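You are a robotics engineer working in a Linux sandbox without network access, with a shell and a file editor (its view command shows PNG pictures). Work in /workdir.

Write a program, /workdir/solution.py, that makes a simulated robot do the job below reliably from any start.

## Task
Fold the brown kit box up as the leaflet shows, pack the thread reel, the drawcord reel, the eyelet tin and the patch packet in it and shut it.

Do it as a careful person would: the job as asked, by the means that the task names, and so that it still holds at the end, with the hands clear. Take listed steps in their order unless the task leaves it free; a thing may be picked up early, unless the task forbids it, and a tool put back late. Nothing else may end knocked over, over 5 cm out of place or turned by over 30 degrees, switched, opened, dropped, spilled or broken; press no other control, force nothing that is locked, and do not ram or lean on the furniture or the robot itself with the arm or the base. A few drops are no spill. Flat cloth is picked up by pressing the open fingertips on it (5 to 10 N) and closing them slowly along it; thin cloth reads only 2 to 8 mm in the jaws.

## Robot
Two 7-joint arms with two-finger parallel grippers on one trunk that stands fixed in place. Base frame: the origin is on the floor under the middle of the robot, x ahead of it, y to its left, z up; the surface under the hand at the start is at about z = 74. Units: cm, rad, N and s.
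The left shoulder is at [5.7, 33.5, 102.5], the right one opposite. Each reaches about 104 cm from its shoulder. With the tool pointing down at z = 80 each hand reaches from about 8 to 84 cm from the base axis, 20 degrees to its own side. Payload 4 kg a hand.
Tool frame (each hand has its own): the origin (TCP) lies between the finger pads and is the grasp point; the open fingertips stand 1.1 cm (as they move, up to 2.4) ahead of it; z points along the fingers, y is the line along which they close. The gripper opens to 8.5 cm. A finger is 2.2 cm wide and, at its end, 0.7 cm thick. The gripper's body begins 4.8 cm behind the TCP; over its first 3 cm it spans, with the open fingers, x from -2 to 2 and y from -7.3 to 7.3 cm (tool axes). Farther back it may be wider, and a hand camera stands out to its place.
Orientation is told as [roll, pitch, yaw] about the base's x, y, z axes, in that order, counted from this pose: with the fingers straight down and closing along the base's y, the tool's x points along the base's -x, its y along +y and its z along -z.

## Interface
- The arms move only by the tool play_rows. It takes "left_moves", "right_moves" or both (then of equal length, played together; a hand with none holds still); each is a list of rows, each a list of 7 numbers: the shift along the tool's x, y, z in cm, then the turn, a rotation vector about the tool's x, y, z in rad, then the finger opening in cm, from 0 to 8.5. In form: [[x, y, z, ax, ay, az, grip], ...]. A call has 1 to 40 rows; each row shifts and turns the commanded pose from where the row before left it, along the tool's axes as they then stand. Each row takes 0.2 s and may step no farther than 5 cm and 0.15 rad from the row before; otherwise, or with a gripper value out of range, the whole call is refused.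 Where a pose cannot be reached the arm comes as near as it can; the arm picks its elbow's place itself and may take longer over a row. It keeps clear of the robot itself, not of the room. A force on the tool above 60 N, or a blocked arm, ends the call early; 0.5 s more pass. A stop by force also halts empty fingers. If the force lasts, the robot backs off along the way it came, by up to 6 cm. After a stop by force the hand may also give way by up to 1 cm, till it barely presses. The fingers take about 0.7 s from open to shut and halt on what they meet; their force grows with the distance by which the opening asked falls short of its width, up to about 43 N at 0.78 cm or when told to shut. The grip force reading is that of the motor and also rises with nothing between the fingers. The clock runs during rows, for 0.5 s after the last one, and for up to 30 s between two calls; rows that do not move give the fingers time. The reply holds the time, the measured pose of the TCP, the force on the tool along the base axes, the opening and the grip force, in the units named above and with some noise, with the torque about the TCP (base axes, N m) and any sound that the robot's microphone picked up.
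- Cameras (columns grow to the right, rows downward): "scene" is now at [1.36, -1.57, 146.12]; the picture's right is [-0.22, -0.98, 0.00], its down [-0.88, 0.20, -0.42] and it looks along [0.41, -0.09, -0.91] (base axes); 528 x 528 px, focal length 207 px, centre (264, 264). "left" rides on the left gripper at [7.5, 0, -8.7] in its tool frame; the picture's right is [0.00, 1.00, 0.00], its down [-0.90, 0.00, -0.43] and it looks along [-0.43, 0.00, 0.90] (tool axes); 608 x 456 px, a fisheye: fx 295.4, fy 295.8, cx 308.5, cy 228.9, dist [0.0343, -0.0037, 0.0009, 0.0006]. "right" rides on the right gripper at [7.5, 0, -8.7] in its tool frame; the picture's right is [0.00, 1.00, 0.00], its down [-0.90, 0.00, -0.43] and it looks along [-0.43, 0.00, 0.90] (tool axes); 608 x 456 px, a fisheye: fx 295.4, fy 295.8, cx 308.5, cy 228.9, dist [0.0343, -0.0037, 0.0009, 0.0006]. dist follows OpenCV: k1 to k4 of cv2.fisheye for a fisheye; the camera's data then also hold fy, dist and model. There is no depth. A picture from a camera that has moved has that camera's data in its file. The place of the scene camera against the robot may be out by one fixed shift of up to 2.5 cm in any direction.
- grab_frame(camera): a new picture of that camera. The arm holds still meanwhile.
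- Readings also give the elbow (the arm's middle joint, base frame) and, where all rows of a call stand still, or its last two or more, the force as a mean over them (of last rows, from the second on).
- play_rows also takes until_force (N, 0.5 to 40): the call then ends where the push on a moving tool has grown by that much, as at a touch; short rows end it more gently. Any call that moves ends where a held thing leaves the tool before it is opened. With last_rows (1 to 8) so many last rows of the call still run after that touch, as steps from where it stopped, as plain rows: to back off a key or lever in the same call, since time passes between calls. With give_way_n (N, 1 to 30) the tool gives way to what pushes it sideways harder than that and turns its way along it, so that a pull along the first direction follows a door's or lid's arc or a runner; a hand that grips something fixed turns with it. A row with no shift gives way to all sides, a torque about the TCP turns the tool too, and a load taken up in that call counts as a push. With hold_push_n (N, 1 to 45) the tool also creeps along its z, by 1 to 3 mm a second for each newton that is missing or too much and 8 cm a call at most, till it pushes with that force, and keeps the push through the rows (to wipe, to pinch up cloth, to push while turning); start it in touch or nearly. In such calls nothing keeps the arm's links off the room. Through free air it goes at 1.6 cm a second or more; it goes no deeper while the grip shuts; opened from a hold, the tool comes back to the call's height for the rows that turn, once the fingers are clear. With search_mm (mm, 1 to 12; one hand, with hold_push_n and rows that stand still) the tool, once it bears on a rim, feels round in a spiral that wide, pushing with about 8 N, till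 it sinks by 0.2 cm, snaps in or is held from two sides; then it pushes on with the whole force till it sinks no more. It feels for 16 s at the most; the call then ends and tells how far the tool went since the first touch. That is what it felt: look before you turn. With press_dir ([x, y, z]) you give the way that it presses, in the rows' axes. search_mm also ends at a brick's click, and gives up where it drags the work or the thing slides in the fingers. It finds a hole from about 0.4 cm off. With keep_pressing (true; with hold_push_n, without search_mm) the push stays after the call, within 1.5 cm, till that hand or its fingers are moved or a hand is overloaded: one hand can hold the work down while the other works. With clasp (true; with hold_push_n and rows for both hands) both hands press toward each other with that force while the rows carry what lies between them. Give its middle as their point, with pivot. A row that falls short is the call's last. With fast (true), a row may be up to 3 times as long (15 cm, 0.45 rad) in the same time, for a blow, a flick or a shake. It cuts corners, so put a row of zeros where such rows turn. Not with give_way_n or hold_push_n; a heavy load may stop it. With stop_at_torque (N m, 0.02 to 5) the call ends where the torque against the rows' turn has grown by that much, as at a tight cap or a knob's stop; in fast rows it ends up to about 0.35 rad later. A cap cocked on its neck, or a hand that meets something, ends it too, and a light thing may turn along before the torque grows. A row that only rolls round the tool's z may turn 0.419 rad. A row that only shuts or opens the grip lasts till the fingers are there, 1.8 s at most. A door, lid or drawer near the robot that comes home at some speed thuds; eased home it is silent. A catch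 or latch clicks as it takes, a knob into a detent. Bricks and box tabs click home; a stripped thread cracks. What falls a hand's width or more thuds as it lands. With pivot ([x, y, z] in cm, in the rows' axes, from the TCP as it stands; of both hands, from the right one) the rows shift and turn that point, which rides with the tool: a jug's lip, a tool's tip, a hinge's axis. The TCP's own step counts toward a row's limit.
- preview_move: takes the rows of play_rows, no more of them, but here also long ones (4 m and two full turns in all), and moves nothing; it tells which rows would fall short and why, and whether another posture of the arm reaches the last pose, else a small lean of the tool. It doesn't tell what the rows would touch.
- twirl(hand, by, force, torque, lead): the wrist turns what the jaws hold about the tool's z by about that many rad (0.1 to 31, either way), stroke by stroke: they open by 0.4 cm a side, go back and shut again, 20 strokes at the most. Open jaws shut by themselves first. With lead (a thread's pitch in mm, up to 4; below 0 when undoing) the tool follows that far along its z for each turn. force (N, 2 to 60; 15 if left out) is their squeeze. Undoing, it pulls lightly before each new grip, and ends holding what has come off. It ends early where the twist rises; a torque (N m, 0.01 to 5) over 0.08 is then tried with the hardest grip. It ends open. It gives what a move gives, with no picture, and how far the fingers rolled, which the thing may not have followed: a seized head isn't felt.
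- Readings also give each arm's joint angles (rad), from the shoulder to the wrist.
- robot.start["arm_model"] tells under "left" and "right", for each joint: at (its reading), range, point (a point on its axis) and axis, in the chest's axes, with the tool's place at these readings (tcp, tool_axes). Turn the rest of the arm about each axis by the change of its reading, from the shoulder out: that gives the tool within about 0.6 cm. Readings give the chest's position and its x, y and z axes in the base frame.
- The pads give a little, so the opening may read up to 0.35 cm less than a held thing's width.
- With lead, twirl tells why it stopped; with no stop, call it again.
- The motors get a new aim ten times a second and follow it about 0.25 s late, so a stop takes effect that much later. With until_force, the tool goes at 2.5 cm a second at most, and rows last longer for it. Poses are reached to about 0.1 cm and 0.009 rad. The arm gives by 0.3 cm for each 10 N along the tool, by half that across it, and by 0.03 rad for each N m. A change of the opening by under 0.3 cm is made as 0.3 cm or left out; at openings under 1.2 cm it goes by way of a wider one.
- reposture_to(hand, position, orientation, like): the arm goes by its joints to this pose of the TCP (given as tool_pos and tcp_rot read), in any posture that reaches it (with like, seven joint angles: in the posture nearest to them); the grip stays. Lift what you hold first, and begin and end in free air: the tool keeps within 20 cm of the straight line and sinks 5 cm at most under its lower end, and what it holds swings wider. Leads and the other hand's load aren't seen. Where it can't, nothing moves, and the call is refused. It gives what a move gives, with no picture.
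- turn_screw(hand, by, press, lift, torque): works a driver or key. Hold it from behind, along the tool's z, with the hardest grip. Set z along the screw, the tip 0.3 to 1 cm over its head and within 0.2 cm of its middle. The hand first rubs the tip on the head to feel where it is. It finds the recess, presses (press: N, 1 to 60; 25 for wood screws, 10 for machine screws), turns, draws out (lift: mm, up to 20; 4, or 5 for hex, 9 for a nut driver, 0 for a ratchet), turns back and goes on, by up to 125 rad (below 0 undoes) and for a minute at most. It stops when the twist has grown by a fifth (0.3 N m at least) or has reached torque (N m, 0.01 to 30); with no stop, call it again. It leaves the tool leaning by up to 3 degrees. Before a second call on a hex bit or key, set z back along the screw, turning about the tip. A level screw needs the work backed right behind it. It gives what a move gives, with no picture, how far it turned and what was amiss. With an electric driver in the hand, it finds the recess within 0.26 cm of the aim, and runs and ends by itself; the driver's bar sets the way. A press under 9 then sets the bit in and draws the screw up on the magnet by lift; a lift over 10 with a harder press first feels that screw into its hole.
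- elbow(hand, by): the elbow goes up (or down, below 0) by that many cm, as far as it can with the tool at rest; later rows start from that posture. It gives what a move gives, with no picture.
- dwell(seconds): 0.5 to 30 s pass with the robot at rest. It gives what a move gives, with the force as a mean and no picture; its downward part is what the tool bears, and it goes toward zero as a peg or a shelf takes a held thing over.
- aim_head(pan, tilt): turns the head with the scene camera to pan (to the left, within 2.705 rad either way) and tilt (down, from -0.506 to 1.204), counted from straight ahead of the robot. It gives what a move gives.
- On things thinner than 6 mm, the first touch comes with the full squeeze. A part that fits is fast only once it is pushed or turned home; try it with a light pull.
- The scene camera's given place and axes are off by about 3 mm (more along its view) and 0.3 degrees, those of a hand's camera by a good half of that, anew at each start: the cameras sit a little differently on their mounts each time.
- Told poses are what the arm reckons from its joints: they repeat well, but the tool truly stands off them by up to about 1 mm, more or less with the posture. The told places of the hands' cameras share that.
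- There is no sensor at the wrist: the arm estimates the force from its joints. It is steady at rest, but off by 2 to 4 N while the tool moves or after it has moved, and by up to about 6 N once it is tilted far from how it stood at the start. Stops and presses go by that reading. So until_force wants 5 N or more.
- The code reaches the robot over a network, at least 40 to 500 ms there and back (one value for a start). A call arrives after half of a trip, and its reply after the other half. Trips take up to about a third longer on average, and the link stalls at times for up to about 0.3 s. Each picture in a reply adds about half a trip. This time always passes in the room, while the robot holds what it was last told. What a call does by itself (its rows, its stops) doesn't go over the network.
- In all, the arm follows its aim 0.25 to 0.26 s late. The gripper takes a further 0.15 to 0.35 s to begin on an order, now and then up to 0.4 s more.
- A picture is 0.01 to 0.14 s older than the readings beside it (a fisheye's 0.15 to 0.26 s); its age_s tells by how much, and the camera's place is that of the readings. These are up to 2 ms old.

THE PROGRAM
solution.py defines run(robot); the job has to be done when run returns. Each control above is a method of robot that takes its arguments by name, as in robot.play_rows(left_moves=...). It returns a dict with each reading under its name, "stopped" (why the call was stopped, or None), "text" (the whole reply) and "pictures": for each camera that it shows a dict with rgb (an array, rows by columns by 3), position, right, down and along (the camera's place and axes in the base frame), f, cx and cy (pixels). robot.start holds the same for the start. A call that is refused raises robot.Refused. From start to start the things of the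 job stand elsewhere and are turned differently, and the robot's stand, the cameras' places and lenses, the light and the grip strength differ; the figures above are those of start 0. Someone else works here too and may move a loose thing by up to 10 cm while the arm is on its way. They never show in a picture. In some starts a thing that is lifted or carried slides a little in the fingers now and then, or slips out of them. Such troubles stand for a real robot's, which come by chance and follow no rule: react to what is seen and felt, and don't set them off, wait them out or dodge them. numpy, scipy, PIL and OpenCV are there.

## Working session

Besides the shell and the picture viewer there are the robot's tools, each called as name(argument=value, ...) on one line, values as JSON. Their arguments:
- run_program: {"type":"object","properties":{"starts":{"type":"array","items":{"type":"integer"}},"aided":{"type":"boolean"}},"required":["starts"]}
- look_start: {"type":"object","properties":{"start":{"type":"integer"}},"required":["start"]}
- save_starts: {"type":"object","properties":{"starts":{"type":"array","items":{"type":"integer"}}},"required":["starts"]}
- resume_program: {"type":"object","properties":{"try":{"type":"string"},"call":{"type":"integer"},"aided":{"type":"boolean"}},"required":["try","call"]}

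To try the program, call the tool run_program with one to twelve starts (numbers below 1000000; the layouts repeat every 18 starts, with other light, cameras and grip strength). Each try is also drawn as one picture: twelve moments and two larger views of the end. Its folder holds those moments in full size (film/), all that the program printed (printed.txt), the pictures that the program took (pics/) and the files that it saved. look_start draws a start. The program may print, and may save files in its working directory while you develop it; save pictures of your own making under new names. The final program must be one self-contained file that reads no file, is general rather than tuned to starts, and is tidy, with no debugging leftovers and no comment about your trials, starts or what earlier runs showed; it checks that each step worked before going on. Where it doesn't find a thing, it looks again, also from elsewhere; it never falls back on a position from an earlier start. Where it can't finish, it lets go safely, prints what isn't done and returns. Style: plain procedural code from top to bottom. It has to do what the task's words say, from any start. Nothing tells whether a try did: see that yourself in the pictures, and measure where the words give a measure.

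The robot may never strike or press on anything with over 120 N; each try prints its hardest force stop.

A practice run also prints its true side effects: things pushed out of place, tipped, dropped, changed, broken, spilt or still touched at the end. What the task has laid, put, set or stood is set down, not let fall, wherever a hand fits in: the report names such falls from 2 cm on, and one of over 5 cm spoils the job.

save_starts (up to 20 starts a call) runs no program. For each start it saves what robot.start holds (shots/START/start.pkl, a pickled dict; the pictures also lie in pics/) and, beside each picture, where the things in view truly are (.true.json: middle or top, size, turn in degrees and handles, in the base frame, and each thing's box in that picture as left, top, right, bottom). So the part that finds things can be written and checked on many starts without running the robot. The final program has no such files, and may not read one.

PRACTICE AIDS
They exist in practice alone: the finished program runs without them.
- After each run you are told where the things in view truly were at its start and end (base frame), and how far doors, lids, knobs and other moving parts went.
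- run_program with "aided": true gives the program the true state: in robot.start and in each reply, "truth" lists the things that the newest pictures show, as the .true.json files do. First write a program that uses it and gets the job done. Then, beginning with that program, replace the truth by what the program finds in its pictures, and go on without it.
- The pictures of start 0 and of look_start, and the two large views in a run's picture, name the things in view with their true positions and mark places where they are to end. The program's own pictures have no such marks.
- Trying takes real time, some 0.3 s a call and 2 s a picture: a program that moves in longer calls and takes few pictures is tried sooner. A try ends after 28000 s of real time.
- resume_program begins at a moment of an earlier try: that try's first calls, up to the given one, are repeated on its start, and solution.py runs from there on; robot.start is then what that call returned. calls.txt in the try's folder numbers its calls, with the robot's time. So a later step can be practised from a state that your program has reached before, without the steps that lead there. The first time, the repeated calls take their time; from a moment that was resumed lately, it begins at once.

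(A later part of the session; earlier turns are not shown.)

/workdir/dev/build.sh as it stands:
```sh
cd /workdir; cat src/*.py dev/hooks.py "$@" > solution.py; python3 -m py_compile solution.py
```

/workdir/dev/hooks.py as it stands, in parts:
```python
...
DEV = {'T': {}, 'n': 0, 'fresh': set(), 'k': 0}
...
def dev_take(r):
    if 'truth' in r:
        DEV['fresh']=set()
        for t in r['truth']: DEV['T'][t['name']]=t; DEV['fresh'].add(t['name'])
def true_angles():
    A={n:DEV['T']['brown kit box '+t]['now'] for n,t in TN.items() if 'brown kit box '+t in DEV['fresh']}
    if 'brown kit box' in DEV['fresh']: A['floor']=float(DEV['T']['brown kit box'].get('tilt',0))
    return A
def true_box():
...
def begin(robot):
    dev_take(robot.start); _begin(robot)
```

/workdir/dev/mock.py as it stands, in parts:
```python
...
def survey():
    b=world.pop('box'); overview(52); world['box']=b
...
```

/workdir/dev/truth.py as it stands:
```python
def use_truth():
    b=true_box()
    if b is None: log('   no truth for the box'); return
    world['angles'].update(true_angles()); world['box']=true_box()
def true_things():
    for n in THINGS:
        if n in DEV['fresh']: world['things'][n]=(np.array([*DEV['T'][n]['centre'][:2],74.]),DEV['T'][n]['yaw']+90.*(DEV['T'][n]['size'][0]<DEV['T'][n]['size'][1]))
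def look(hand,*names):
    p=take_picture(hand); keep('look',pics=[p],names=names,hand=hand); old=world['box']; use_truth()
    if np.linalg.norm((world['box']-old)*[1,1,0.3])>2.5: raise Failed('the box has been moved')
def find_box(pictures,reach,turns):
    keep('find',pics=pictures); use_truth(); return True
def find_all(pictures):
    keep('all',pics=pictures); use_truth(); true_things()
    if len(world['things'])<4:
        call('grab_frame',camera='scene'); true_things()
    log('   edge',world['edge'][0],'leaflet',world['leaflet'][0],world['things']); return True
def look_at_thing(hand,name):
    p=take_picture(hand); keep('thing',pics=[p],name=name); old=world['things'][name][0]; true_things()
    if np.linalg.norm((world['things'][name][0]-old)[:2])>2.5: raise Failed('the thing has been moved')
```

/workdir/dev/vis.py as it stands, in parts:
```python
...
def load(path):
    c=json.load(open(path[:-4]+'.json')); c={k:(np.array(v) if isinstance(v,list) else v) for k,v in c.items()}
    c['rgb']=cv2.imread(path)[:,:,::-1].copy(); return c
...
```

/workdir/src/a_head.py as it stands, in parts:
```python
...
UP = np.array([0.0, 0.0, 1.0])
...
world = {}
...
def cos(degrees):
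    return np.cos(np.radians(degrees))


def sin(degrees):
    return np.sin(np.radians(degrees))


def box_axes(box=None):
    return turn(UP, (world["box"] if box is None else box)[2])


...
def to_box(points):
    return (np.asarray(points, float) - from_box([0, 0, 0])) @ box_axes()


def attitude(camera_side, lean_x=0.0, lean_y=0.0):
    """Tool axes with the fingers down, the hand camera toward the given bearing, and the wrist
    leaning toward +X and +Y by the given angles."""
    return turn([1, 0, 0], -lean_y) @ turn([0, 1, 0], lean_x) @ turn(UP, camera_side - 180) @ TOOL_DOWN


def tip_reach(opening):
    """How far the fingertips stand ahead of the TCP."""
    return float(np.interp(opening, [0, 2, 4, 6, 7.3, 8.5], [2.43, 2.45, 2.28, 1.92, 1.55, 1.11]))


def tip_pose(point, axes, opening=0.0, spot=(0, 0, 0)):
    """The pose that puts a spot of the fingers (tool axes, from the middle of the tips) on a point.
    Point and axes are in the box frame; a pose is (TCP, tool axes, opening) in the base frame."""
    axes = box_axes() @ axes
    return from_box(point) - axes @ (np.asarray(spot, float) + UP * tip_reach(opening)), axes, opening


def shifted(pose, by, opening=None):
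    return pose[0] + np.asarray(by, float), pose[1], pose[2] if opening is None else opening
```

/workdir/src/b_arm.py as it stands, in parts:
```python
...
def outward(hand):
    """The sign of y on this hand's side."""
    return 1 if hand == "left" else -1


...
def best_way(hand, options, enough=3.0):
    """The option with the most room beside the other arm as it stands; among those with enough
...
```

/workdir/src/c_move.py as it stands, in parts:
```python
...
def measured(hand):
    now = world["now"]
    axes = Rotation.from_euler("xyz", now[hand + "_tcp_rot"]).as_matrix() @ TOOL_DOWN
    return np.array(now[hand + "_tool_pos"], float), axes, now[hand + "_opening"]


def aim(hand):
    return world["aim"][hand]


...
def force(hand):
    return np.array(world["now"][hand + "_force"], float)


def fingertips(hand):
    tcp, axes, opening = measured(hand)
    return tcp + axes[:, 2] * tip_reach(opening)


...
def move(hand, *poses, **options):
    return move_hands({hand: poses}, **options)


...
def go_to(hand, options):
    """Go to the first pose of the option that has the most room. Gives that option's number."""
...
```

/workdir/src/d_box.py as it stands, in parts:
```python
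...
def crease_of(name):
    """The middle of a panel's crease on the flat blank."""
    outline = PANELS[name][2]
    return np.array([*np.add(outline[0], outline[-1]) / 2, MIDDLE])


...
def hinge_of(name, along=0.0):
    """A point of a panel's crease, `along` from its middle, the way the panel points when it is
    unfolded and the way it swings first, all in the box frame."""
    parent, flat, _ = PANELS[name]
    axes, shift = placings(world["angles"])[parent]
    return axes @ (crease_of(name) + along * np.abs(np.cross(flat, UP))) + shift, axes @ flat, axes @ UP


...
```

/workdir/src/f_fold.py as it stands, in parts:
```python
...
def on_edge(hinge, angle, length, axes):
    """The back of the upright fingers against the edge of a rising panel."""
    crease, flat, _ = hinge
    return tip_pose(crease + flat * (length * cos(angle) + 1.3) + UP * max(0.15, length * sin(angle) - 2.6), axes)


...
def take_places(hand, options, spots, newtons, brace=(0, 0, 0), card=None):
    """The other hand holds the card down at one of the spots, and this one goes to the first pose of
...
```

```bash
cd /workdir && cut -c1-170 runs/053_start2/log.txt | head -120
```

```text
#1 set_opening<travel play_rows box=[ 44.1 -22.2  -1.5]
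#2 travel<go_to reposture_to
#3 set_opening<travel play_rows
#4 travel<go_to reposture_to
#5 overview<survey left
#6 overview<survey right
   edge [29.4 -5.2 74. ] leaflet [ 68.82 -27.09  74.  ] {'patch packet': (array([49.5,  2.9, 74. ]), -6.0), 'thread reel': (array([36.9,  2.9, 74. ]), 80.0), 'drawcord re
== 0 fold the near side up t=22 call 6
   place near side, left hand [ 44.15 -22.17  -1.55] [-0.2] -> [ 46.4  -22.17   3.  ] [1.9, 0.9, 5.8, 5.4, 6.2, 1.9, -1.5]
#7 travel<slide_box l[-0.  3. 12.] F[-1 -3  1]
#8 travel<slide_box r[ -0.1 -22.   12. ] F[1 2 2]
#9 look<slide_box right
#10 slide_box<make_room l[0.  3.  1.3] F[ 0 -2  2]r[  0.  -22.    1.3] F[0 0 1]
#11 press_down<slide_box l[0. 3. 1.] F[1 0 1]
#12 press_down<slide_box l[0.  3.  0.5] F[-1  0  2]
#13 press_down<slide_box l[0.1 3.  0.3] F[-3 -1  5]
#14 press_down<slide_box l[0.1 3.  0.3] F[-4  1  8]
#15 press_down<slide_box r[ -0. -22.   1.] F[-1  1  2]
#16 press_down<slide_box r[ -0.  -22.    0.8] F[0 1 2]
#17 press_down<slide_box r[  0.  -22.    0.5] F[0 0 1]
#18 press_down<slide_box r[  0.  -22.    0.4] F[0 0 4]
#19 press_down<slide_box r[  0.  -22.    0.3] F[0 0 8]
#20 slide_box<make_room l[2.1 2.9 0.3] F[-1  0  7]r[  4.6 -21.9   0.3] F[-5 -2  7] box=[ 46.2 -22.2   2.9]
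#21 slide_box<make_room l[ 2.1  3.1 13.8] F[1 0 0]r[  4.6 -21.8  14.1] F[ 0 -1 -1]
#22 slide_box<make_room left
#23 slide_box<make_room right
   place near side, left hand [ 46.24 -22.24   2.93] [1.7] -> [ 46.24 -22.24   3.  ] [1.7, 1.0, 6.0, 5.7, 6.4, 2.1, -1.3]
   margin best_pair left 0.59 [4, 8]
#24 travel<park l[-1.1 62.5 31.6] F[ 0 -3  3]
#25 travel<take_places r[-0.  0. 12.] F[0 0 0]
#26 look<take_places right
#27 take_places<fold_up r[ 0.  -0.   1.3] F[-1  1  1]
#28 press_down<take_places r[ 0.  -0.   0.4] F[-3  0 12]
#29 press_down<take_places r[ 0.  -0.   0.4] F[-6 -2 34]
#30 press_down<take_places r[ 0.  -0.   0.4] F[ 7 -1 34]
#31 travel<take_places l[-14.    5.   12.3] F[ 0 -1  3]
#32 look<fold_up left
#33 scoop<fold_up l[-14.1   5.    0.6] F[-2 -2  2]
#34 scoop<fold_up l[-14.1   5.   -0. ] F[-2 -4  4]
#35 scoop<fold_up l[-12.1   4.9   0.2] F[-4 -1  5]
#36 scoop<fold_up l[-10.7   5.1   3.5] F[-2 -1  0]
#37 scoop<fold_up l[-14.4   5.    4. ] F[-2 -2  2]
#38 rise<fold_up l[-14.4   5.1  12.1] F[1 0 2]
#39 look<fold_up left
#40 scoop<fold_up l[-14.1   5.1   0.6] F[-1 -1  2]
#41 scoop<fold_up l[-14.1   5.   -0. ] F[ 1 -2  6]
#42 scoop<fold_up l[-11.7   5.1   0.2] F[0 2 5]
#43 scoop<fold_up l[-10.4   5.1   3.3] F[ 0 -1 -1]
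#44 scoop<fold_up l[-14.2   5.    4. ] F[ 1 -1  0]
#45 rise<fold_up l[-14.2   5.1  12. ] F[ 0 -2  1]
#46 look<fold_up left
#47 scoop<fold_up l[-14.1   5.    0.7] F[-3 -3  2]
#48 scoop<fold_up l[-14.1   5.   -0. ] F[-1  0  4]
#49 scoop<fold_up l[-11.5   5.    0.2] F[-3 -2  5]
#50 scoop<fold_up l[-10.3   5.    3.2] F[-1  0  0]
#51 scoop<fold_up l[-14.3   5.    4.1] F[-1 -2  1]
#52 rise<fold_up l[-14.3   5.1  12.1] F[ 0 -2  2]
#53 look<fold_up left
#54 scoop<fold_up l[-14.1   5.    0.7] F[ 0 -1  2]
#55 scoop<fold_up l[-14.1   5.   -0. ] F[ 1 -3  4]
#56 scoop<fold_up l[-13.1   5.1   0. ] F[-21   3   6]
#57 scoop<fold_up l[-10.2   5.    3.2] F[ 0 -2  0]
#58 scoop<fold_up l[-14.3   5.    4. ] F[-1 -2  0]
#59 rise<fold_up l[-14.2   5.   12. ] F[ 0 -3  0]
#60 look<fold_up left
#61 scoop<fold_up l[-14.1   4.9   0.7] F[ 1 -1  1]
#62 scoop<fold_up l[-14.   5.  -0.] F[1 0 4]
#63 scoop<fold_up l[-11.4   4.9   0.3] F[-3 -2  5]
#64 scoop<fold_up l[-10.3   4.9   3.3] F[-1 -3 -1]
#65 scoop<fold_up l[-14.3   5.    4.1] F[2 0 1]
#66 rise<fold_up l[-14.3   5.   12. ] F[-1 -2  0]
#67 look<fold_up left
#68 scoop<fold_up l[-14.    5.    0.7] F[-1 -3  1] box=[ 46.1 -22.3   2.2]
#69 scoop<fold_up l[-14.   5.  -0.] F[ 0 -4  4]
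#70 scoop<fold_up l[-11.5   5.    0.3] F[-3 -4  6]
#71 scoop<fold_up l[-10.2   5.    3.3] F[ 1 -2  1]
#72 scoop<fold_up l[-14.2   5.    4.1] F[ 1 -1  0]
#73 rise<fold_up l[-14.2   5.   12.1] F[ 2 -2  0]
   FAILED the near side could not be folded
#74 rise<let_go l[-14.2   5.   20. ] F[0 0 4]
#75 rise<let_go r[-0.1  0.  20. ] F[-1  1  0]
#76 rise<overview l[-14.1   4.9  22. ] F[-2 -2 -1]
#77 rise<overview r[-0.1  0.  22. ] F[-2  1 -1]
#78 travel<go_to l[11.7 35.8 33.6] F[ 1 -2  1]
#79 travel<go_to r[10.1 -4.1 33.6] F[0 0 0]
#80 overview<survey left
#81 overview<survey right
   edge [29.4 -5.2 74. ] leaflet [ 68.82 -27.09  74.  ] {'patch packet': (array([49.5,  2.9, 74. ]), -6.0), 'thread reel': (array([36.9,  2.9, 74. ]), 80.0), 'drawcord re
== 0 fold the near side up t=177 call 81
   place near side, left hand [ 46.06 -22.27   2.23] [1.6] -> [ 46.06 -22.27   0.  ] [1.7, 0.7, 6.2, 5.0, 5.7, 1.5, -1.2]
   margin best_pair left 0.59 [4, 8]
#82 travel<take_places r[ 0. -0. 12.] F[0 1 1]
#83 look<take_places right
#84 take_places<fold_up r[0.  0.  1.3] F[-1  1  1]
#85 press_down<take_places r[-0.   0.1  0.4] F[-3  0 11]
#86 press_down<take_places r[-0.   0.1  0.4] F[-6 -2 33]
#87 press_down<take_places r[-0.   0.1  0.4] F[ 4  2 36]
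#88 press_down<take_places r[-0.   0.1  0.4] F[ 7  3 37]
#89 travel<take_places l[-14.1   5.   12.3] F[ 1 -2  2]
#90 look<fold_up left
#91 scoop<fold_up l[-14.1   5.    0.6] F[-1 -1  0]
#92 scoop<fold_up l[-14.1   5.   -0. ] F[ 1 -1  5]
#93 scoop<fold_up l[-13.2   5.    0. ] F[-15   2   5]
#94 scoop<fold_up l[-11.6   5.    3.6] F[-12   3   7] Ns=46
#95 scoop<fold_up l[-14.3   5.    4. ] F[ 1 -1  1] Ns=19
#96 fold_up<fold_side l[-14.1   5.1   0.4] F[ 0 -1  2]
#97 fold_up<fold_side l[-5.   4.9  2.1] F[-9  4 15] Ns=147 Nfe=-28 Nbe=-28
#98 wait<fold_up dwell Ns=156 Nfe=-63 Nbe=-63
#99 fold_up<fold_side l[-11.6   5.    2. ] F[-1 -3  2] Ns=91 Nfe=-32 Nbe=-32
#100 rise<fold_up l[-11.6   5.   12.1] F[ 1 -1  1]
#101 look<fold_up left
== 1 fold the far side up t=226 call 101
   place far side, right hand [ 46.   -22.3    2.01] [6.2] -> [ 43.75 -20.8    0.  ] [-0.6, -0.6, 6.6, 7.1, 4.3, 2.3, 0.7]
   margin best_pair right 0.59 [5, 8]
#102 rise<take_places r[-0.1 -0.  12. ] F[-1  0  0]
#103 travel<park r[ -4.6 -17.6  31.6] F[0 0 0]
#104 travel<take_places l[ 0.  0. 12.] F[-3 -1  2]
#105 look<take_places left
#106 take_places<fold_up l[-0.  -0.1  1.3] F[-3 -2  2]
#107 press_down<take_places l[ 0.  -0.1  0.4] F[-7  6 20]
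```

```bash
cd /workdir && cut -c1-150 runs/053_start2/log.txt | sed -n '121,270p' | grep -v "look<\|press_down\|rise<\|travel<"; ls dev/src_old; grep -n "def scoop" -A22 dev/src_old/*.py | cut -d- -f3- | cut -c1-170
```

```text
#112 scoop<fold_up r[14.1 -5.1  0.7] F[0 0 0]
#113 scoop<fold_up r[14.1 -5.  -0.1] F[-1  0  5]
#114 scoop<fold_up r[12.2 -5.   0.2] F[3 0 3]
#115 scoop<fold_up r[10.7 -5.   3.4] F[ 2  0 -1]
#116 scoop<fold_up r[14.3 -5.   3.9] F[-1  0  0]
#119 scoop<fold_up r[14.  -5.   0.6] F[ 0 -1  2]
#120 scoop<fold_up r[14.1 -5.  -0. ] F[-1  0  7]
#121 scoop<fold_up r[12.8 -5.3  0.3] F[18 -4  0] Fs=4 box=[ 45.9 -22.7   0.9]
#122 scoop<fold_up r[11.1 -5.3  3.7] F[11 -4  4] Fs=48
#123 scoop<fold_up r[14.2 -5.   3.9] F[-1  0  1] Fs=21
#124 fold_up<fold_side r[14.  -5.   0.3] F[0 0 0]
#125 fold_up<fold_side r[ 4.9 -5.   2.1] F[ 5  0 18] Fs=145 Ffe=-23 Fbe=-23
#126 wait<fold_up dwell Fs=149 Ffe=-38 Fbe=-38
#127 fold_up<fold_side r[11.6 -5.   1.8] F[-1 -1  1] Fs=87 Ffe=-17 Fbe=-17
#130 fold_up<fold_side r[14.  -5.1  0.3] F[ 0 -1  0]
#131 fold_up<fold_side r[ 4.7 -5.   1.7] F[ 3  0 19] Fs=154 Ffe=-54 Fbe=-53
#132 wait<fold_up dwell Fs=160 Ffe=-75 Fbe=-75
#133 fold_up<fold_side r[11.5 -5.   1.9] F[-1  1  1] Fs=95 Ffe=-41 Fbe=-41
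== 2 fold the front ears in t=314 call 135
   place front ears [ 45.82 -22.78   0.84] [5.2] -> [ 43.57 -21.28   0.  ] [-0.8, -0.8, 6.4, 6.8, 4.2, 2.7, 0.3]
#140 take_places<fold_ears r[-0.  -3.9  1.3] F[-2  0  1]
#145 fold_ears<g l[-11.6   7.1   2.3] F[ 1 -3  0]
#146 fold_ears<g l[-4.6  5.   2.3] F[ 2 -1  1] Ns=83 Nfe=156 box=[ 46.2 -23.   -1.1]
#147 wait<fold_ears dwell
#148 fold_ears<g l[-5.  11.   2.4] F[-1  0  4] Nfe=91
#150 fold_ears<g l[11.3  6.6  2.6] F[-3 -2  2]
#151 fold_ears<g l[4.3 5.2 2. ] F[ 0 -1  1] Fs=87 Ffe=148 WT=1 box=[ 45.6 -23.1   2.3]
#152 wait<fold_ears dwell
#153 fold_ears<g l[ 4.9 10.9  2.1] F[ 0 -1  0] Ffe=86
#155 fold_ears<g l[ 0.  10.  12.9] F[-1  0  3]
== 3 fold the back ears in t=368 call 156
   place back ears [ 45.64 -23.04   2.49] [5.9] -> [ 43.39 -21.54   0.  ] [-1.0, -1.0, 6.2, 6.8, 4.1, 3.0, 0.2]
#160 take_places<fold_ears l[0.  4.  1.3] F[-2  0  1]
#165 fold_ears<g r[-11.9  -6.8   1.7] F[0 0 2]
#166 fold_ears<g r[-5.1 -5.   2.7] F[ 2 -2  1] Nbe=155
#167 wait<fold_ears dwell
#168 fold_ears<g r[ -5.5 -11.3   2.6] F[1 1 1] Ns=82 Nbe=90
#170 fold_ears<g r[11.6 -6.6  2.1] F[0 1 2]
#171 fold_ears<g r[ 4.5 -5.1  2.5] F[-1 -2  1] Fs=84 Fbe=150
#172 wait<fold_ears dwell
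#173 fold_ears<g r[  5.1 -11.    2.5] F[0 0 1] Fbe=87
#175 fold_ears<g r[ -0.1 -10.   13.1] F[ 2 -1  0]
#177 fold_ears<g r[-12.   -5.4   1.7] F[ 1 -1  2]
#178 fold_ears<g r[-8.8 -5.5  3.7] F[-3 -1  1] Ns=92 box=[ 45.8 -23.1   3.1]
#179 fold_ears<g r[-11.9  -5.5   8.2] F[ 1 -1 -1]
#180 fold_ears<g r[11.2 -5.5  2.1] F[ 0 -1  1]
#181 fold_ears<g r[ 8.6 -5.6  3.8] F[ 5 -1 -1] Fs=92 box=[ 45.6 -23.2   1.6]
#182 fold_ears<g r[11.2 -5.4  8.7] F[ 1 -1 -1]
== 4 fold and lock the front wall t=436 call 182
   place front wall [ 45.69 -23.13   2.36] [2.9] -> [ 43.44 -21.63   0.  ] [-1.0, -1.0, 6.2, 6.8, 4.1, 3.0, 0.2]
   margin best_pair left 0.55 [0, 7]
#187 take_places<fold_front r[ 0.  -3.   1.3] F[-1  1  1]
#193 scoop<fold_front l[-0.1 20.1  0.6] F[ 0 -2  1]
#194 scoop<fold_front l[-0. 20. -0.] F[ 1 -1  5]
#195 scoop<fold_front l[-0.  19.3 -0. ] F[-4 16  7]
#196 scoop<fold_front l[ 0.  17.3  3.9] F[-5 12 13] WT=10 IW=44
#197 scoop<fold_front l[ 0.  20.3  4. ] F[-1 -2  2] WT=-0 IW=18
#198 fold_front<g l[0.  4.6 3.4] F[ 0 -3  5] Fs=90 Ffe=89 FW=86 WT=84 IW=48
#199 fold_front<g l[-0.   5.2  2.6] F[ 0 -5  5] Nfe=90 FW=88 WT=86 IW=64
#200 fold_front<g l[-0.1  6.1  2.7] F[  0 -18   5] IW=78 box=[ 45.8 -22.7   2. ]
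#201 fold_front<g l[-0.1  6.4  2.7] F[ -1 -25  15] box=[ 45.8 -22.4   2. ]
#202 fold_front<g l[-0.   6.4  2.4] F[ -1 -20  23]
#203 fold_front<g l[-0.   6.4  2.3] F[  0 -24  24] WT=86
#204 fold_front<g l[-0.1  6.4  2. ] F[ -1 -26  27] IW=80
#205 fold_front<g l[-0.   6.3  1.7] F[ -3 -29  27]
#206 fold_front<g l[0.  6.3 1.5] F[ -2 -28  28] WT=84 IW=81
#207 fold_front<g l[0.1 6.2 1.1] F[ 0 -2  2] Nbe=83 Fbe=82 FW=86 WT=73 IW=68 box=[ 45.7 -20.2   1.6] STOP stopped in row 7 (left hand): the arm was bl
   FAILED stopped in row 7 (left hand): the arm was blocked; the commanded pose is now the measured one
#214 overview<survey left
#215 overview<survey right
   edge [29.4 -5.2 74. ] leaflet [ 68.82 -27.09  74.  ] {'patch packet': (array([49.5,  2.9, 74. ]), -6.0), 'thread reel': (array([36.9,  2.9, 74. ]),
== 4 fold and lock the front wall t=514 call 215
   place front wall [ 45.64 -19.84   1.74] [0.7] -> [ 44.14 -19.84   0.  ] [-0.3, -0.3, 6.9, 7.1, 4.5, 1.5, 0.9]
   margin best_pair left 1.34 [0, 3]
#218 take_places<fold_front r[-0.  -4.   1.2] F[-1  0  1]
#224 fold_front<g l[0.  4.9 3.1] F[ 0 -2  2] FW=45 WT=54 IW=51
#225 fold_front<g l[0.  5.5 2.4] F[ 0 -2  2] FW=40 WT=56 IW=54
#226 fold_front<g l[ 0.1 10.6  1.6] F[-1 -2  0] Ffe=86 FW=4 WT=48 IW=48
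#227 fold_front<g l[-0.  11.7  1.6] F[-2 -2  1] WT=42 IW=42 box=[ 45.8 -19.7   2.1]
#228 fold_front<g l[-0.1 11.4  1. ] F[ 0 -3  4] FW=-0 WT=44 IW=44
#229 fold_front<g l[-0.1 11.9  0.8] F[-1 -2  7] WT=39 IW=47
#230 fold_front<g l[-0.1 11.8  0.7] F[-3 -2 14] WT=29 IW=59
#231 fold_front<g l[-0.1 11.9  0.5] F[-2 -1 20] WT=22 IW=67
#232 fold_front<g l[-0.  11.8  0.4] F[-4 -1 21] WT=12 IW=78
#233 fold_front<g l[-0.  11.8  0.3] F[-4  1 24] WT=1 IW=90
#234 fold_front<g l[-0.  11.6  0.2] F[-5  3 30] IW=93
#235 fold_front<g l[-0.  11.6  0.2] F[-5  2 32] WT=0
#236 fold_front<g l[-0.  11.5  0.3] F[-6  3 36] IW=94
#237 fold_front<g l[-0.1 10.6  2.2] F[0 0 0] FW=12 WT=22 IW=53
#238 fold_front<g l[-0.1  4.6  2.4] F[-1 -2  0]
   FAILED the inner wall's tabs did not click in
a_head.py
b_arm.py
c_move.py
d_box.py
e_see.py
f_fold.py
dev/src_old/f_fold.py:64:def scoop(hand, crease, flat, length, axes, squeeze, top=48):
    """Lift a flat flap by its edge: the fingertips, on the table, press against the edge and go up along its arc."""
    def at(out, z):
        return tip_pose(crease * [1, 1, 0] + flat * (out + 0.55) + UP * z, axes)

    move(hand, at(length + 0.8, 3.0), at(length + 0.8, 0.6))
    move(hand, at(length + 0.8, -0.25), step=0.3, rest=2)
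    floor = measured(hand)[0][2] - at(0, 0)[0][2] - 0.02
    move(hand, at(length + 0.8, floor), at(length - squeeze, floor), step=0.5, rest=2)
    arc = [at((length - squeeze) * cos(a), (length - squeeze / 2) * sin(a) + floor) for a in np.linspace(0, top, 13)[1:]]
    for k in range(0, 12, 4): move(hand, *arc[k:k+4], rest=2)
    move(hand, at(length + 1.0, length * sin(top)), step=1.5)


def hold(seconds):
    while seconds > 0:
        call("dwell", seconds=min(30, seconds))
        seconds -= 30


def fold_side(sign, squeezes=(1.3, 1.6, 1.9), overbend=168.0, seconds=6):
    """Raise a side wall and bend it past upright, so that it springs back to about upright."""
    hand, flat = "left" if sign < 0 else "right", sign * X
```

```bash
cd /workdir && sed -n 84,112p dev/src_old/f_fold.py | cut -c1-200; grep -h -i "scoop" runs/017_start2/printed.txt runs/043_start2/printed.txt | cut -c1-150 | head -50
```

```text
def fold_side(sign, squeezes=(1.3, 1.6, 1.9), overbend=168.0, seconds=6):
    """Raise a side wall and bend it past upright, so that it springs back to about upright."""
    hand, flat = "left" if sign < 0 else "right", sign * X
    choices = [(flat * 7.65 + Y * y * outward(hand) + 0.15 * UP, attitude(side)) for y in (1, 3, 5) for side in (90, 270)]
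    options = [[shifted(on_edge(c, flat, 5.1, 0, a), 12 * UP), on_edge(c, flat, 5.1, 0, a), on_face(c, flat, UP, overbend, 3.4, a)] for c, a in choices]
    crease, axes = choices[take_places(hand, options, [(-sign * x, y * outward(hand)) for y in (0, -2) for x in (0, 1.5, 3)], 40, flat)]
    for squeeze in squeezes:
        look()
        scoop(hand, crease, flat, 5.1, axes, squeeze)
        if angle_of("left side" if sign > 0 else "right side") > 8:
            break
    else:
        raise Failed("a side wall could not be lifted")
    move(hand, *[on_edge(crease, flat, 5.1, a, axes) for a in range(0, 90, 10)],
         *[on_face(crease, flat, UP, a, 3.4, axes) for a in np.linspace(90, overbend, 9)], step=1.0, rest=2)
    hold(seconds)
    move(hand, *[on_face(crease, flat, UP, a, 3.4, axes) for a in np.linspace(overbend, 60, 7)], step=1.5)
    world.setdefault("card", []).extend(line([sign * 7.8, -13.5, 5.1], [sign * 7.8, 13.5, 5.1]))


def fold_ears(end, overbend=162.0, seconds=4):
    """Swing both ears at one end of the box in, past square."""
    hand = "left" if end > 0 else "right"

    def path(sign, axes, angles):
        return [on_face(np.array([sign * 7.9, end * 7.82, 2.3]), end * Y, -sign * X, a, 3.7, axes) for a in angles]

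    choices = [attitude(side) for side in (0, 90, 180, 270)]
    options = [[shifted(path(-1, a, [-45])[0], 9 * UP), *path(-1, a, (-45, 100, overbend)), *path(1, a, (-45, 100, overbend))] for a in choices]
#7 scoop:422<fold_side l[-14.14   5.02   0.6 ] F[-1. -2.  1.] w0.0
#8 scoop:423<fold_side l[-14.12   5.08  -0.05] F[ 1. -1. -0.] w0.0 touch
#9 scoop:425<fold_side l[-13.18   4.87  -0.04] F[-15.  -2.   8.] w0.0
#10 scoop:427<fold_side l[-13.03   4.88   0.87] F[-12.  -2.   0.] w0.0 Rs=10
#11 scoop:427<fold_side l[-12.56   4.87   2.17] F[-15.   1.   2.] w0.0 Rs=26
#12 scoop:427<fold_side l[-11.73   4.87   3.37] F[-13.   1.   7.] w0.0 Rs=42
#13 scoop:428<fold_side l[-14.31   4.98   3.76] F[ 0. -2.  1.] w0.0 Rs=18
#25 scoop:422<fold_side r[14.09 -5.02  0.62] F[-0. -0.  0.] w0.0
#26 scoop:423<fold_side r[14.1  -5.08 -0.06] F[-0. -0.  4.] w0.0 touch
#27 scoop:425<fold_side r[13.19 -4.96  0.25] F[19. -0. -0.] w0.0 Ls=3
#28 scoop:427<fold_side r[12.93 -4.98  1.49] F[15. -1.  1.] w0.0 Ls=18
#29 scoop:427<fold_side r[12.37 -5.01  2.71] F[14. -2.  2.] w0.0 Ls=33
#30 scoop:427<fold_side r[11.54 -4.98  3.71] F[11. -1.  6.] w0.0 Ls=48
#31 scoop:428<fold_side r[14.3  -4.99  3.76] F[-1. -0. -0.] w0.0 Ls=20
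#81 scoop:422<fold_front l[-0.11 20.02  0.7 ] F[-1. -2.  0.] w0.0
#82 scoop:423<fold_front l[-0.14 20.1  -0.03] F[ 0. -0.  2.] w0.0 touch
#83 scoop:425<fold_front l[ 0.12 19.26 -0.03] F[-2. 18. 10.] w0.0
#84 scoop:427<fold_front l[ 0.2  19.    1.19] F[-1. 17.  3.] w0.0 WT=7 IW=8
#85 scoop:427<fold_front l[ 0.22 18.24  2.8 ] F[-1. 14.  7.] w0.0 WT=14 IW=21
#86 scoop:427<fold_front l[ 0.23 16.83  4.18] F[-3. 10. 12.] w0.0 WT=9 IW=50
#87 scoop:428<fold_front l[ 0.1  20.2   4.29] F[-1. -4.  3.] w0.0 WT=-0 IW=22
#116 scoop:422<raise_back r[  0.01 -34.15   0.69] F[-0.  0. -1.] w0.0
#117 scoop:423<raise_back r[ -0.09 -34.21  -0.04] F[2. 1. 1.] w0.0 touch
#118 scoop:425<raise_back r[  0.1  -33.41  -0.02] F[ 2. -6.  2.] w0.0
#119 scoop:427<raise_back r[  0.06 -32.82   5.02] F[ 1. -6. -0.] w0.0 Fl=2
#120 scoop:427<raise_back r[  0.06 -31.11   9.92] F[ 0. -5.  1.] w0.0 Fl=4
#121 scoop:427<raise_back r[  0.02 -28.42  14.31] F[-1. -1. -1.] w0.0
#122 scoop:428<raise_back r[  0.04 -34.31  14.48] F[-1.  1.  0.] w0.0
#123 scoop:422<raise_back r[  0.05 -34.03   0.48] F[ 1. -1.  2.] w0.0 Fl=1
#124 scoop:423<raise_back r[  0.03 -34.08  -0.03] F[ 0. -0.  1.] w0.0 touch
#125 scoop:425<raise_back r[  0.02 -33.6    0.  ] F[  0. -15.   2.] w0.0 box=[ 45.  -22.2  74.1  -3.    0. ]
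#126 scoop:427<raise_back r[  0.03 -32.67   5.07] F[ 0. -9.  1.] w0.0 Fl=3
#127 scoop:427<raise_back r[  0.04 -30.82   9.82] F[-0. -3.  0.] w0.0
#128 scoop:427<raise_back r[  0.04 -28.15  14.19] F[-0. -1. -1.] w0.0 FW=51
#129 scoop:428<raise_back r[  0.04 -34.34  14.45] F[-0.  0.  0.] w0.0
#130 scoop:422<raise_back r[  0.04 -34.15   0.54] F[0. 1. 3.] w0.0 Fl=1
#131 scoop:423<raise_back r[  0.01 -34.08  -0.03] F[1. 0. 2.] w0.0 touch
#132 scoop:425<raise_back r[ -0.02 -33.54   0.05] F[  1. -18.   2.] w0.0 Fl=-4 box=[ 45.1 -21.7  74.1  -3.    0. ]
#133 scoop:427<raise_back r[ -0.01 -32.53   5.11] F[  0. -10.   2.] w0.0 Fl=0
#134 scoop:427<raise_back r[ -0.   -30.48   9.77] F[ 1. -5.  0.] w0.0 Fl=3
#135 scoop:427<raise_back r[  0.   -27.87  14.04] F[-1. -2. -0.] w0.0
#136 scoop:428<raise_back r[ -0.03 -34.32  14.39] F[ 1. -0.  1.] w0.0
#136 scoop:430<fold_flat r[-12.7  -24.95   0.62] F[ 1. -0.  1.] w0.0
#137 scoop:431<fold_flat r[-12.75 -24.9   -0.05] F[0. 1. 8.] w0.0
#138 scoop:433<fold_flat r[-11.89 -24.94  -0.04] F[-18.  -1.   8.] w0.0
#139 scoop:435<fold_flat r[-11.68 -25.06   0.79] F[-16.  -2.  -1.] w0.0 Rw=11
#140 scoop:435<fold_flat r[-11.24 -25.07   1.91] F[-16.  -2.   3.] w0.0 Rw=28
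#141 scoop:435<fold_flat r[-10.53 -25.06   2.87] F[-16.  -3.   8.] w0.0 Rw=44
#142 scoop:436<fold_flat r[-12.95 -24.98   3.31] F[2. 0. 1.] w0.0 Rw=18
#155 scoop:430<fold_flat r[ 12.66 -24.96   0.68] F[ 1. -0.  1.] w0.0
```

```bash
cd /workdir && cat > dev/exp_scoop.py <<'E'
def trial(hand,hinge,length,axes,dz,squeezes,opening=0.0,half=0.55,spot=(0,0,0),step=0.5,tag=''):
    crease,flat,_=hinge
    def at(out,z): return tip_pose(crease*[1,1,0]+flat*(out+half)+UP*z,axes,opening,spot)
    def rd():
        tcp,ax,w=measured(hand); p=to_box(tcp+ax@(np.array(spot)+UP*tip_reach(opening)))
        f=force(hand)@box_axes()
        return f"({(p-crease)@flat-length:.2f} {p[2]:.2f}|{f@flat:.0f} {f[2]:.0f})"
    move(hand,at(length+0.8,3.0),at(length+0.8,0.6))
    move(hand,at(length+0.8,-0.3),step=0.3,rest=2); s=rd()
    floor=measured(hand)[0][2]-at(0,0)[0][2]+dz
    move(hand,at(length+0.8,floor),step=0.5)
    for q in squeezes:
        move(hand,at(length-q,floor),step=step,rest=2); s+=rd()
    move(hand,*[at((length-q)*cos(a),(length-q/2)*sin(a)+floor-dz*a/12) for a in (4,8,12)],rest=2)
    print(tag,s,'arc',rd(),round(true_angles().get(NAME,-99)),end=' ')
    move(hand,at(length+1.5,1.2),at(length+1.5,3),step=1.0); print(round(true_angles().get(NAME,-99)),np.round(true_box()-world['box'],1)); use_truth()
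def run(robot):
    global NAME
    begin(robot); survey()
    for NAME,hand,sign in (('near side','left',-1),('far side','right',1)):
        flat=sign*X; hinge=(crease_of(NAME)+Y*5*outward(hand),flat,UP); axes=attitude(90)
        opts=[[shifted(on_edge(hinge,0,5.1,a),12*UP),on_edge(hinge,0,5.1,a)] for a in (attitude(90),attitude(270))]
        n=take_places(hand,opts,[(-sign*x,-2*outward(hand)) for x in (3,1.5)],38,flat); side=(90,270)[n]; print(NAME,side)
        A=attitude(side)
        trial(hand,hinge,5.1,A,-0.02,(0.3,0.7,1.0,1.3),tag='steps')
        trial(hand,hinge,5.1,A,-0.02,(1.3,),tag='asis')
        trial(hand,hinge,5.1,A,-0.02,(1.3,),step=0.15,tag='slow')
        trial(hand,hinge,5.1,A,-0.3,(1.3,),tag='pressed')
        trial(hand,hinge,5.1,A,-0.3,(1.8,),step=0.15,tag='pressed 1.8')
        trial(hand,hinge,5.1,attitude(side,4*sign),-0.2,(1.3,),tag='out4')
        trial(hand,hinge,5.1,attitude(side,-4*sign),-0.2,(1.3,),tag='in4')
        for w,lean in ((3.0,8),(3.0,16),(7.0,6)):
            A=attitude(side,lean*sign); sy=np.sign(A[:,1]@flat)
            trial(hand,hinge,5.1,A,-0.2,(0.8,1.2),opening=w,half=0.0,spot=(0,sy*w/2,0),tag=f'open{w} {lean}')
        move(hand,shifted(aim(hand),10*UP,0.0))
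        for turned in (side+90,side-90):
            try: go_to(hand,[[shifted(on_edge(hinge,0,5.1,attitude(turned)),12*UP),on_edge(hinge,0,5.1,attitude(turned))]]) if best_way(hand,[[on_edge(hinge,0,5.1,attitude(turned))]])[2]>0 else 1/0
            except Exception: continue
            trial(hand,hinge,5.1,attitude(turned),-0.2,(0.8,1.3),half=1.1,tag='narrow'); break
E
sh dev/build.sh dev/truth.py dev/exp_scoop.py
```

```text
(no output)
```

run_program(starts=[2], aided=true)

```text
start 2: the program ran to its end; ended at 335 s after 174 calls; force stops 0; side effects: kit box is still touched; picture: runs/054_start2/film.png
truly, at the start (base frame, cm): brown kit box middle [44.1, -22.2, 74.1], turned 178.0 degrees; thread reel middle [36.9, 2.9, 75.6], turned 80.0 degrees; brown kit box inside top [44.1, -22.3, 74.3], turned 178.0 degrees; drawcord reel middle [48.8, 15.1, 75.2], turned 59.0 degrees; eyelet tin middle [37.3, 10.6, 75.0], turned -76.0 degrees; patch packet middle [49.5, 2.9, 75.1], turned -96.0 degrees; red long-sleeved top middle [69.1, 29.3, 76.4], its own corners (two of the hem, then the upper outer ends) [[70.4, 38.9, 74.5], [77.9, 20.7, 74.3], [71.6, 25.0, 74.8], [63.6, 28.7, 74.3]], the middle of its top edge [75.7, 31.7, 74.1], 20% lying open; brown kit box left side middle [54.3, -22.4, 74.1], turned to -0.0 degrees (shut 90.0, open 0.0); brown kit box left front ear middle [54.6, -11.7, 74.1], turned to -0.0 degrees (shut 90.0, open 0.0); brown kit box front wall middle [44.4, -11.4, 74.1], turned to -0.0 degrees (shut 90.0, open 0.0); brown kit box inner wall middle [44.6, -5.7, 74.1], turned to 0.0 degrees (shut 90.0, open 0.0); brown kit box wall top middle [44.5, -8.6, 74.1], turned to -0.0 degrees (shut 90.0,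 open 0.0); brown kit box left back ear middle [54.0, -33.1, 74.1], turned to 0.0 degrees (shut 90.0, open 0.0); brown kit box back wall middle [43.8, -32.9, 74.1], turned to -0.0 degrees (shut 90.0, open 0.0); brown kit box right side middle [33.9, -21.9, 74.1], turned to -0.0 degrees (shut 90.0, open 0.0); brown kit box right front ear middle [34.2, -11.2, 74.1], turned to -0.0 degrees (shut 90.0, open 0.0)
truly, at the end (base frame, cm): brown kit box middle [43.5, -23.1, 74.1], turned 168.0 degrees; thread reel middle [36.9, 2.9, 75.6], turned 80.0 degrees; brown kit box inside top [43.5, -23.3, 74.3], turned 168.0 degrees; drawcord reel middle [48.8, 15.1, 75.2], turned 59.0 degrees; eyelet tin middle [37.3, 10.6, 75.0], turned -76.0 degrees; patch packet middle [49.5, 2.9, 75.1], turned -96.0 degrees; brown kit box right side middle [33.5, -21.0, 74.2], turned to 0.0 degrees (shut 90.0, open 0.0); brown kit box left side middle [53.5, -25.2, 74.1], turned to -0.0 degrees (shut 90.0, open 0.0); brown kit box front wall middle [45.7, -12.6, 74.2], turned to 0.1 degrees (shut 90.0, open 0.0); brown kit box left back ear middle [51.2, -35.7, 74.2], turned to 0.0 degrees (shut 90.0, open 0.0); brown kit box right front ear middle [35.7, -10.5, 74.2], turned to 0.0 degrees (shut 90.0, open 0.0); brown kit box wall top middle [46.3, -9.8, 74.2], turned to -0.0 degrees (shut 90.0, open 0.0); brown kit box back wall middle [41.3, -33.6, 74.1], turned to 0.0 degrees (shut 90.0, open 0.0); brown kit box inner wall middle [46.9, -7.0, 74.2], turned to -0.0 degrees (shut 90.0, open 0.0); brown kit box right back ear middle [31.3, -31.4, 74.2], turned to 0.0 degrees (shut 90.0, open 0.0); brown kit box left front ear middle [55.7, -14.7, 74.2], turned to 0.0 degrees (shut 90.0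, open 0.0)
truly, parts that move: brown kit box left side turns from 90 (shut) to 0 (open) degrees: -0 at the start, -0 to 14.1 on the way, -0 at the end; brown kit box left front ear turns from 90 (shut) to 0 (open) degrees: -0 at the start, -0 to -0 on the way, 0 at the end; brown kit box front wall turns from 90 (shut) to 0 (open) degrees: -0 at the start, -0 to 0.1 on the way, 0.1 at the end; brown kit box inner wall turns from 90 (shut) to 0 (open) degrees: 0 at the start, 0 to 0 on the way, -0 at the end; brown kit box wall top turns from 90 (shut) to 0 (open) degrees: -0 at the start, -0 to -0 on the way, -0 at the end; brown kit box left back ear turns from 90 (shut) to 0 (open) degrees: 0 at the start, 0 to 0 on the way, 0 at the end; brown kit box back wall turns from 90 (shut) to 0 (open) degrees: -0 at the start, -0 to -0 on the way, 0 at the end; brown kit box right side turns from 90 (shut) to 0 (open) degrees: -0 at the start, -0 to 8.5 on the way, 0 at the end
near side 90
steps (1.33 -0.05|1 5)(0.59 -0.04|4 2)(0.54 -0.02|8 3)(0.51 -0.02|11 4)(0.45 -0.03|16 4) arc (0.39 0.66|14 0) 8 0 [-0.   0.  -0.3]
asis (1.39 -0.05|0 6)(0.41 -0.02|14 5) arc (0.36 0.67|11 1) 8 0 [ 0.  -0.  -0.1]
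slow (1.36 -0.04|2 7)(0.42 -0.02|14 5) arc (0.35 0.67|14 -0) 8 0 [ 0.   0.  -0.2]
pressed (1.37 -0.03|2 7)(0.43 -0.04|16 10) arc (0.35 0.66|13 -0) 8 0 [ 0.   0.  -0.2]
pressed 1.8 (1.31 -0.03|-0 6)(0.40 -0.05|19 10) arc (0.03 0.59|15 -0) 7 0 [ 0.3 -0.  -1.1]
out4 (1.45 -0.02|3 7)(0.42 -0.01|14 8) arc (0.34 0.63|13 2) 7 0 [ 0.   0.  -0.3]
in4 (1.46 -0.02|2 6)(0.47 0.00|16 8) arc (0.41 0.67|12 -2) 8 0 [ 0.   0.  -0.2]
open3.0 8 (0.81 0.04|0 7)(-0.13 0.04|11 7)(-0.16 0.04|13 8) arc (-0.24 0.74|12 0) 8 0 [-0.  -0.  -0.1]
open3.0 16 (0.87 0.07|0 7)(-0.15 0.12|11 6)(-0.17 0.11|15 7) arc (-0.26 0.74|12 0) 7 0 [-0.   0.  -0.3]
open7.0 6 (0.84 0.03|1 8)(-0.14 -0.02|8 6)(-0.18 -0.04|13 8) arc (-0.24 0.74|11 1) 8 0 [-0.  -0.  -0.1]
narrow (1.87 -0.04|1 7)(1.12 -0.03|11 9)(1.11 -0.02|17 11) arc (1.00 0.52|15 1) 7 0 [ 0.   0.  -0.4]
far side 90
steps (1.38 -0.06|-1 6)(0.72 0.07|8 -0)(0.63 0.19|12 -1)(0.52 0.24|15 1)(0.40 0.35|17 0) arc (0.24 1.17|16 -2) 14 0 [ 0.  -0.4 -0.9]
asis (1.34 -0.05|-3 8)(0.29 0.21|16 0) arc (0.15 1.03|15 -1) 12 0 [-0.1 -0.1 -0.8]
slow (1.34 -0.06|0 8)(0.33 0.17|16 -1) arc (0.14 1.07|16 -2) 12 0 [-0.1 -0.1 -0.7]
pressed (1.32 -0.05|-1 7)(0.30 -0.06|17 0) arc (0.16 1.09|16 -2) 13 0 [-0.1 -0.1 -0.6]
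pressed 1.8 (1.32 -0.04|-0 7)(0.17 -0.01|20 0) arc (0.00 1.15|18 -1) 14 0 [-0.2 -0.1 -1.2]
out4 (1.42 -0.02|-2 6)(0.36 0.02|17 0) arc (0.21 1.08|16 -1) 13 0 [-0.  -0.  -0.4]
in4 (1.38 -0.01|-2 7)(0.37 0.12|17 -0) arc (0.21 1.18|16 -1) 13 0 [-0.1 -0.1 -0.5]
open3.0 8 (0.98 0.02|0 8)(-0.08 0.04|11 2)(-0.20 0.05|16 0) arc (-0.38 1.15|14 -1) 13 0 [-0.  -0.  -0.4]
open3.0 16 (1.01 0.01|2 7)(-0.11 0.11|11 4)(-0.17 0.13|16 3) arc (-0.34 1.08|14 -1) 11 0 [-0.  -0.  -0.3]
open7.0 6 (0.95 -0.07|0 7)(-0.11 -0.01|11 1)(-0.16 0.01|16 0) arc (-0.33 1.08|14 -2) 13 0 [-0.  -0.  -0.3]
narrow (1.90 -0.04|-1 7)(1.16 -0.02|14 1)(0.95 0.04|18 1) arc (0.78 1.09|16 -1) 13 0 [-0.1 -0.  -0.9]
```

```bash
cd /workdir && cat > dev/mkresume.py <<'E'
"""python dev/mkresume.py runs/NNN_startK CALL [step]  -> /tmp/resume.py"""
import sys,glob,pickle,base64,zlib
d,c=sys.argv[1],int(sys.argv[2])
f=sorted(glob.glob(f'{d}/state{c:04d}_*.pkl'))
if f: w=pickle.load(open(f[-1],'rb')); i=int(f[-1].split('_')[-1][:-4])
else: w=pickle.load(open(glob.glob(f'{d}/look{c:04d}_*.pkl')[0],'rb'))['world']; i=0
if len(sys.argv)>3: i=int(sys.argv[3])
w['now']={}
b=base64.b64encode(zlib.compress(pickle.dumps(w))).decode()
open('/tmp/resume.py','w').write(f'''
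import base64,zlib
def begin(robot):
    global survey
    world.update(pickle.loads(zlib.decompress(base64.b64decode("{b}")))); world['robot']=robot; world['now']=robot.start; DEV['n']={c}; dev_take(robot.start)
    real=survey
    def survey():
        global survey
        survey=real
STEPS=STEPS[{i}:]
''')
print('step',i)
E
cat > dev/exp_scoop2.py <<'E'
def trial(hand,hinge,length,axes,dz,q,split,tag):
    crease,flat,_=hinge
    def at(out,z): return tip_pose(crease*[1,1,0]+flat*(out+0.55)+UP*z,axes)
    def rd():
        p=to_box(fingertips(hand)); f=force(hand)@box_axes()
        return f"({(p-crease)@flat-length:.2f} {p[2]:.2f}|{f@flat:.0f} {f[2]:.0f})"
    move(hand,at(length+0.8,3.0),at(length+0.8,0.6))
    move(hand,at(length+0.8,-0.25),step=0.3,rest=2); s=rd()
    floor=measured(hand)[0][2]-at(0,0)[0][2]+dz
    if split: move(hand,at(length+0.8,floor),step=0.5); s+=rd()
    move(hand,at(length+0.8,floor),at(length-q,floor),step=0.5,rest=2); s+=rd()
    print(tag,s); move(hand,at(length+1.0,floor+0.3),at(length+1.5,3),step=1.0)
def run(robot):
    begin(robot); use_truth(); hinge=hinge_of('near side',5); axes=box_axes().T@aim('left')[1]; print(axes)
    for k in range(3):
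        trial('left',hinge,5.1,axes,-0.02,1.3,False,'asis')
        trial('left',hinge,5.1,axes,-0.02,1.3,True,'split')
        trial('left',hinge,5.1,axes,-0.3,1.3,False,'pressed')
E
python dev/mkresume.py runs/053_start2 32 && sh dev/build.sh dev/truth.py /tmp/resume.py dev/exp_scoop2.py
```

```text
step 0
```

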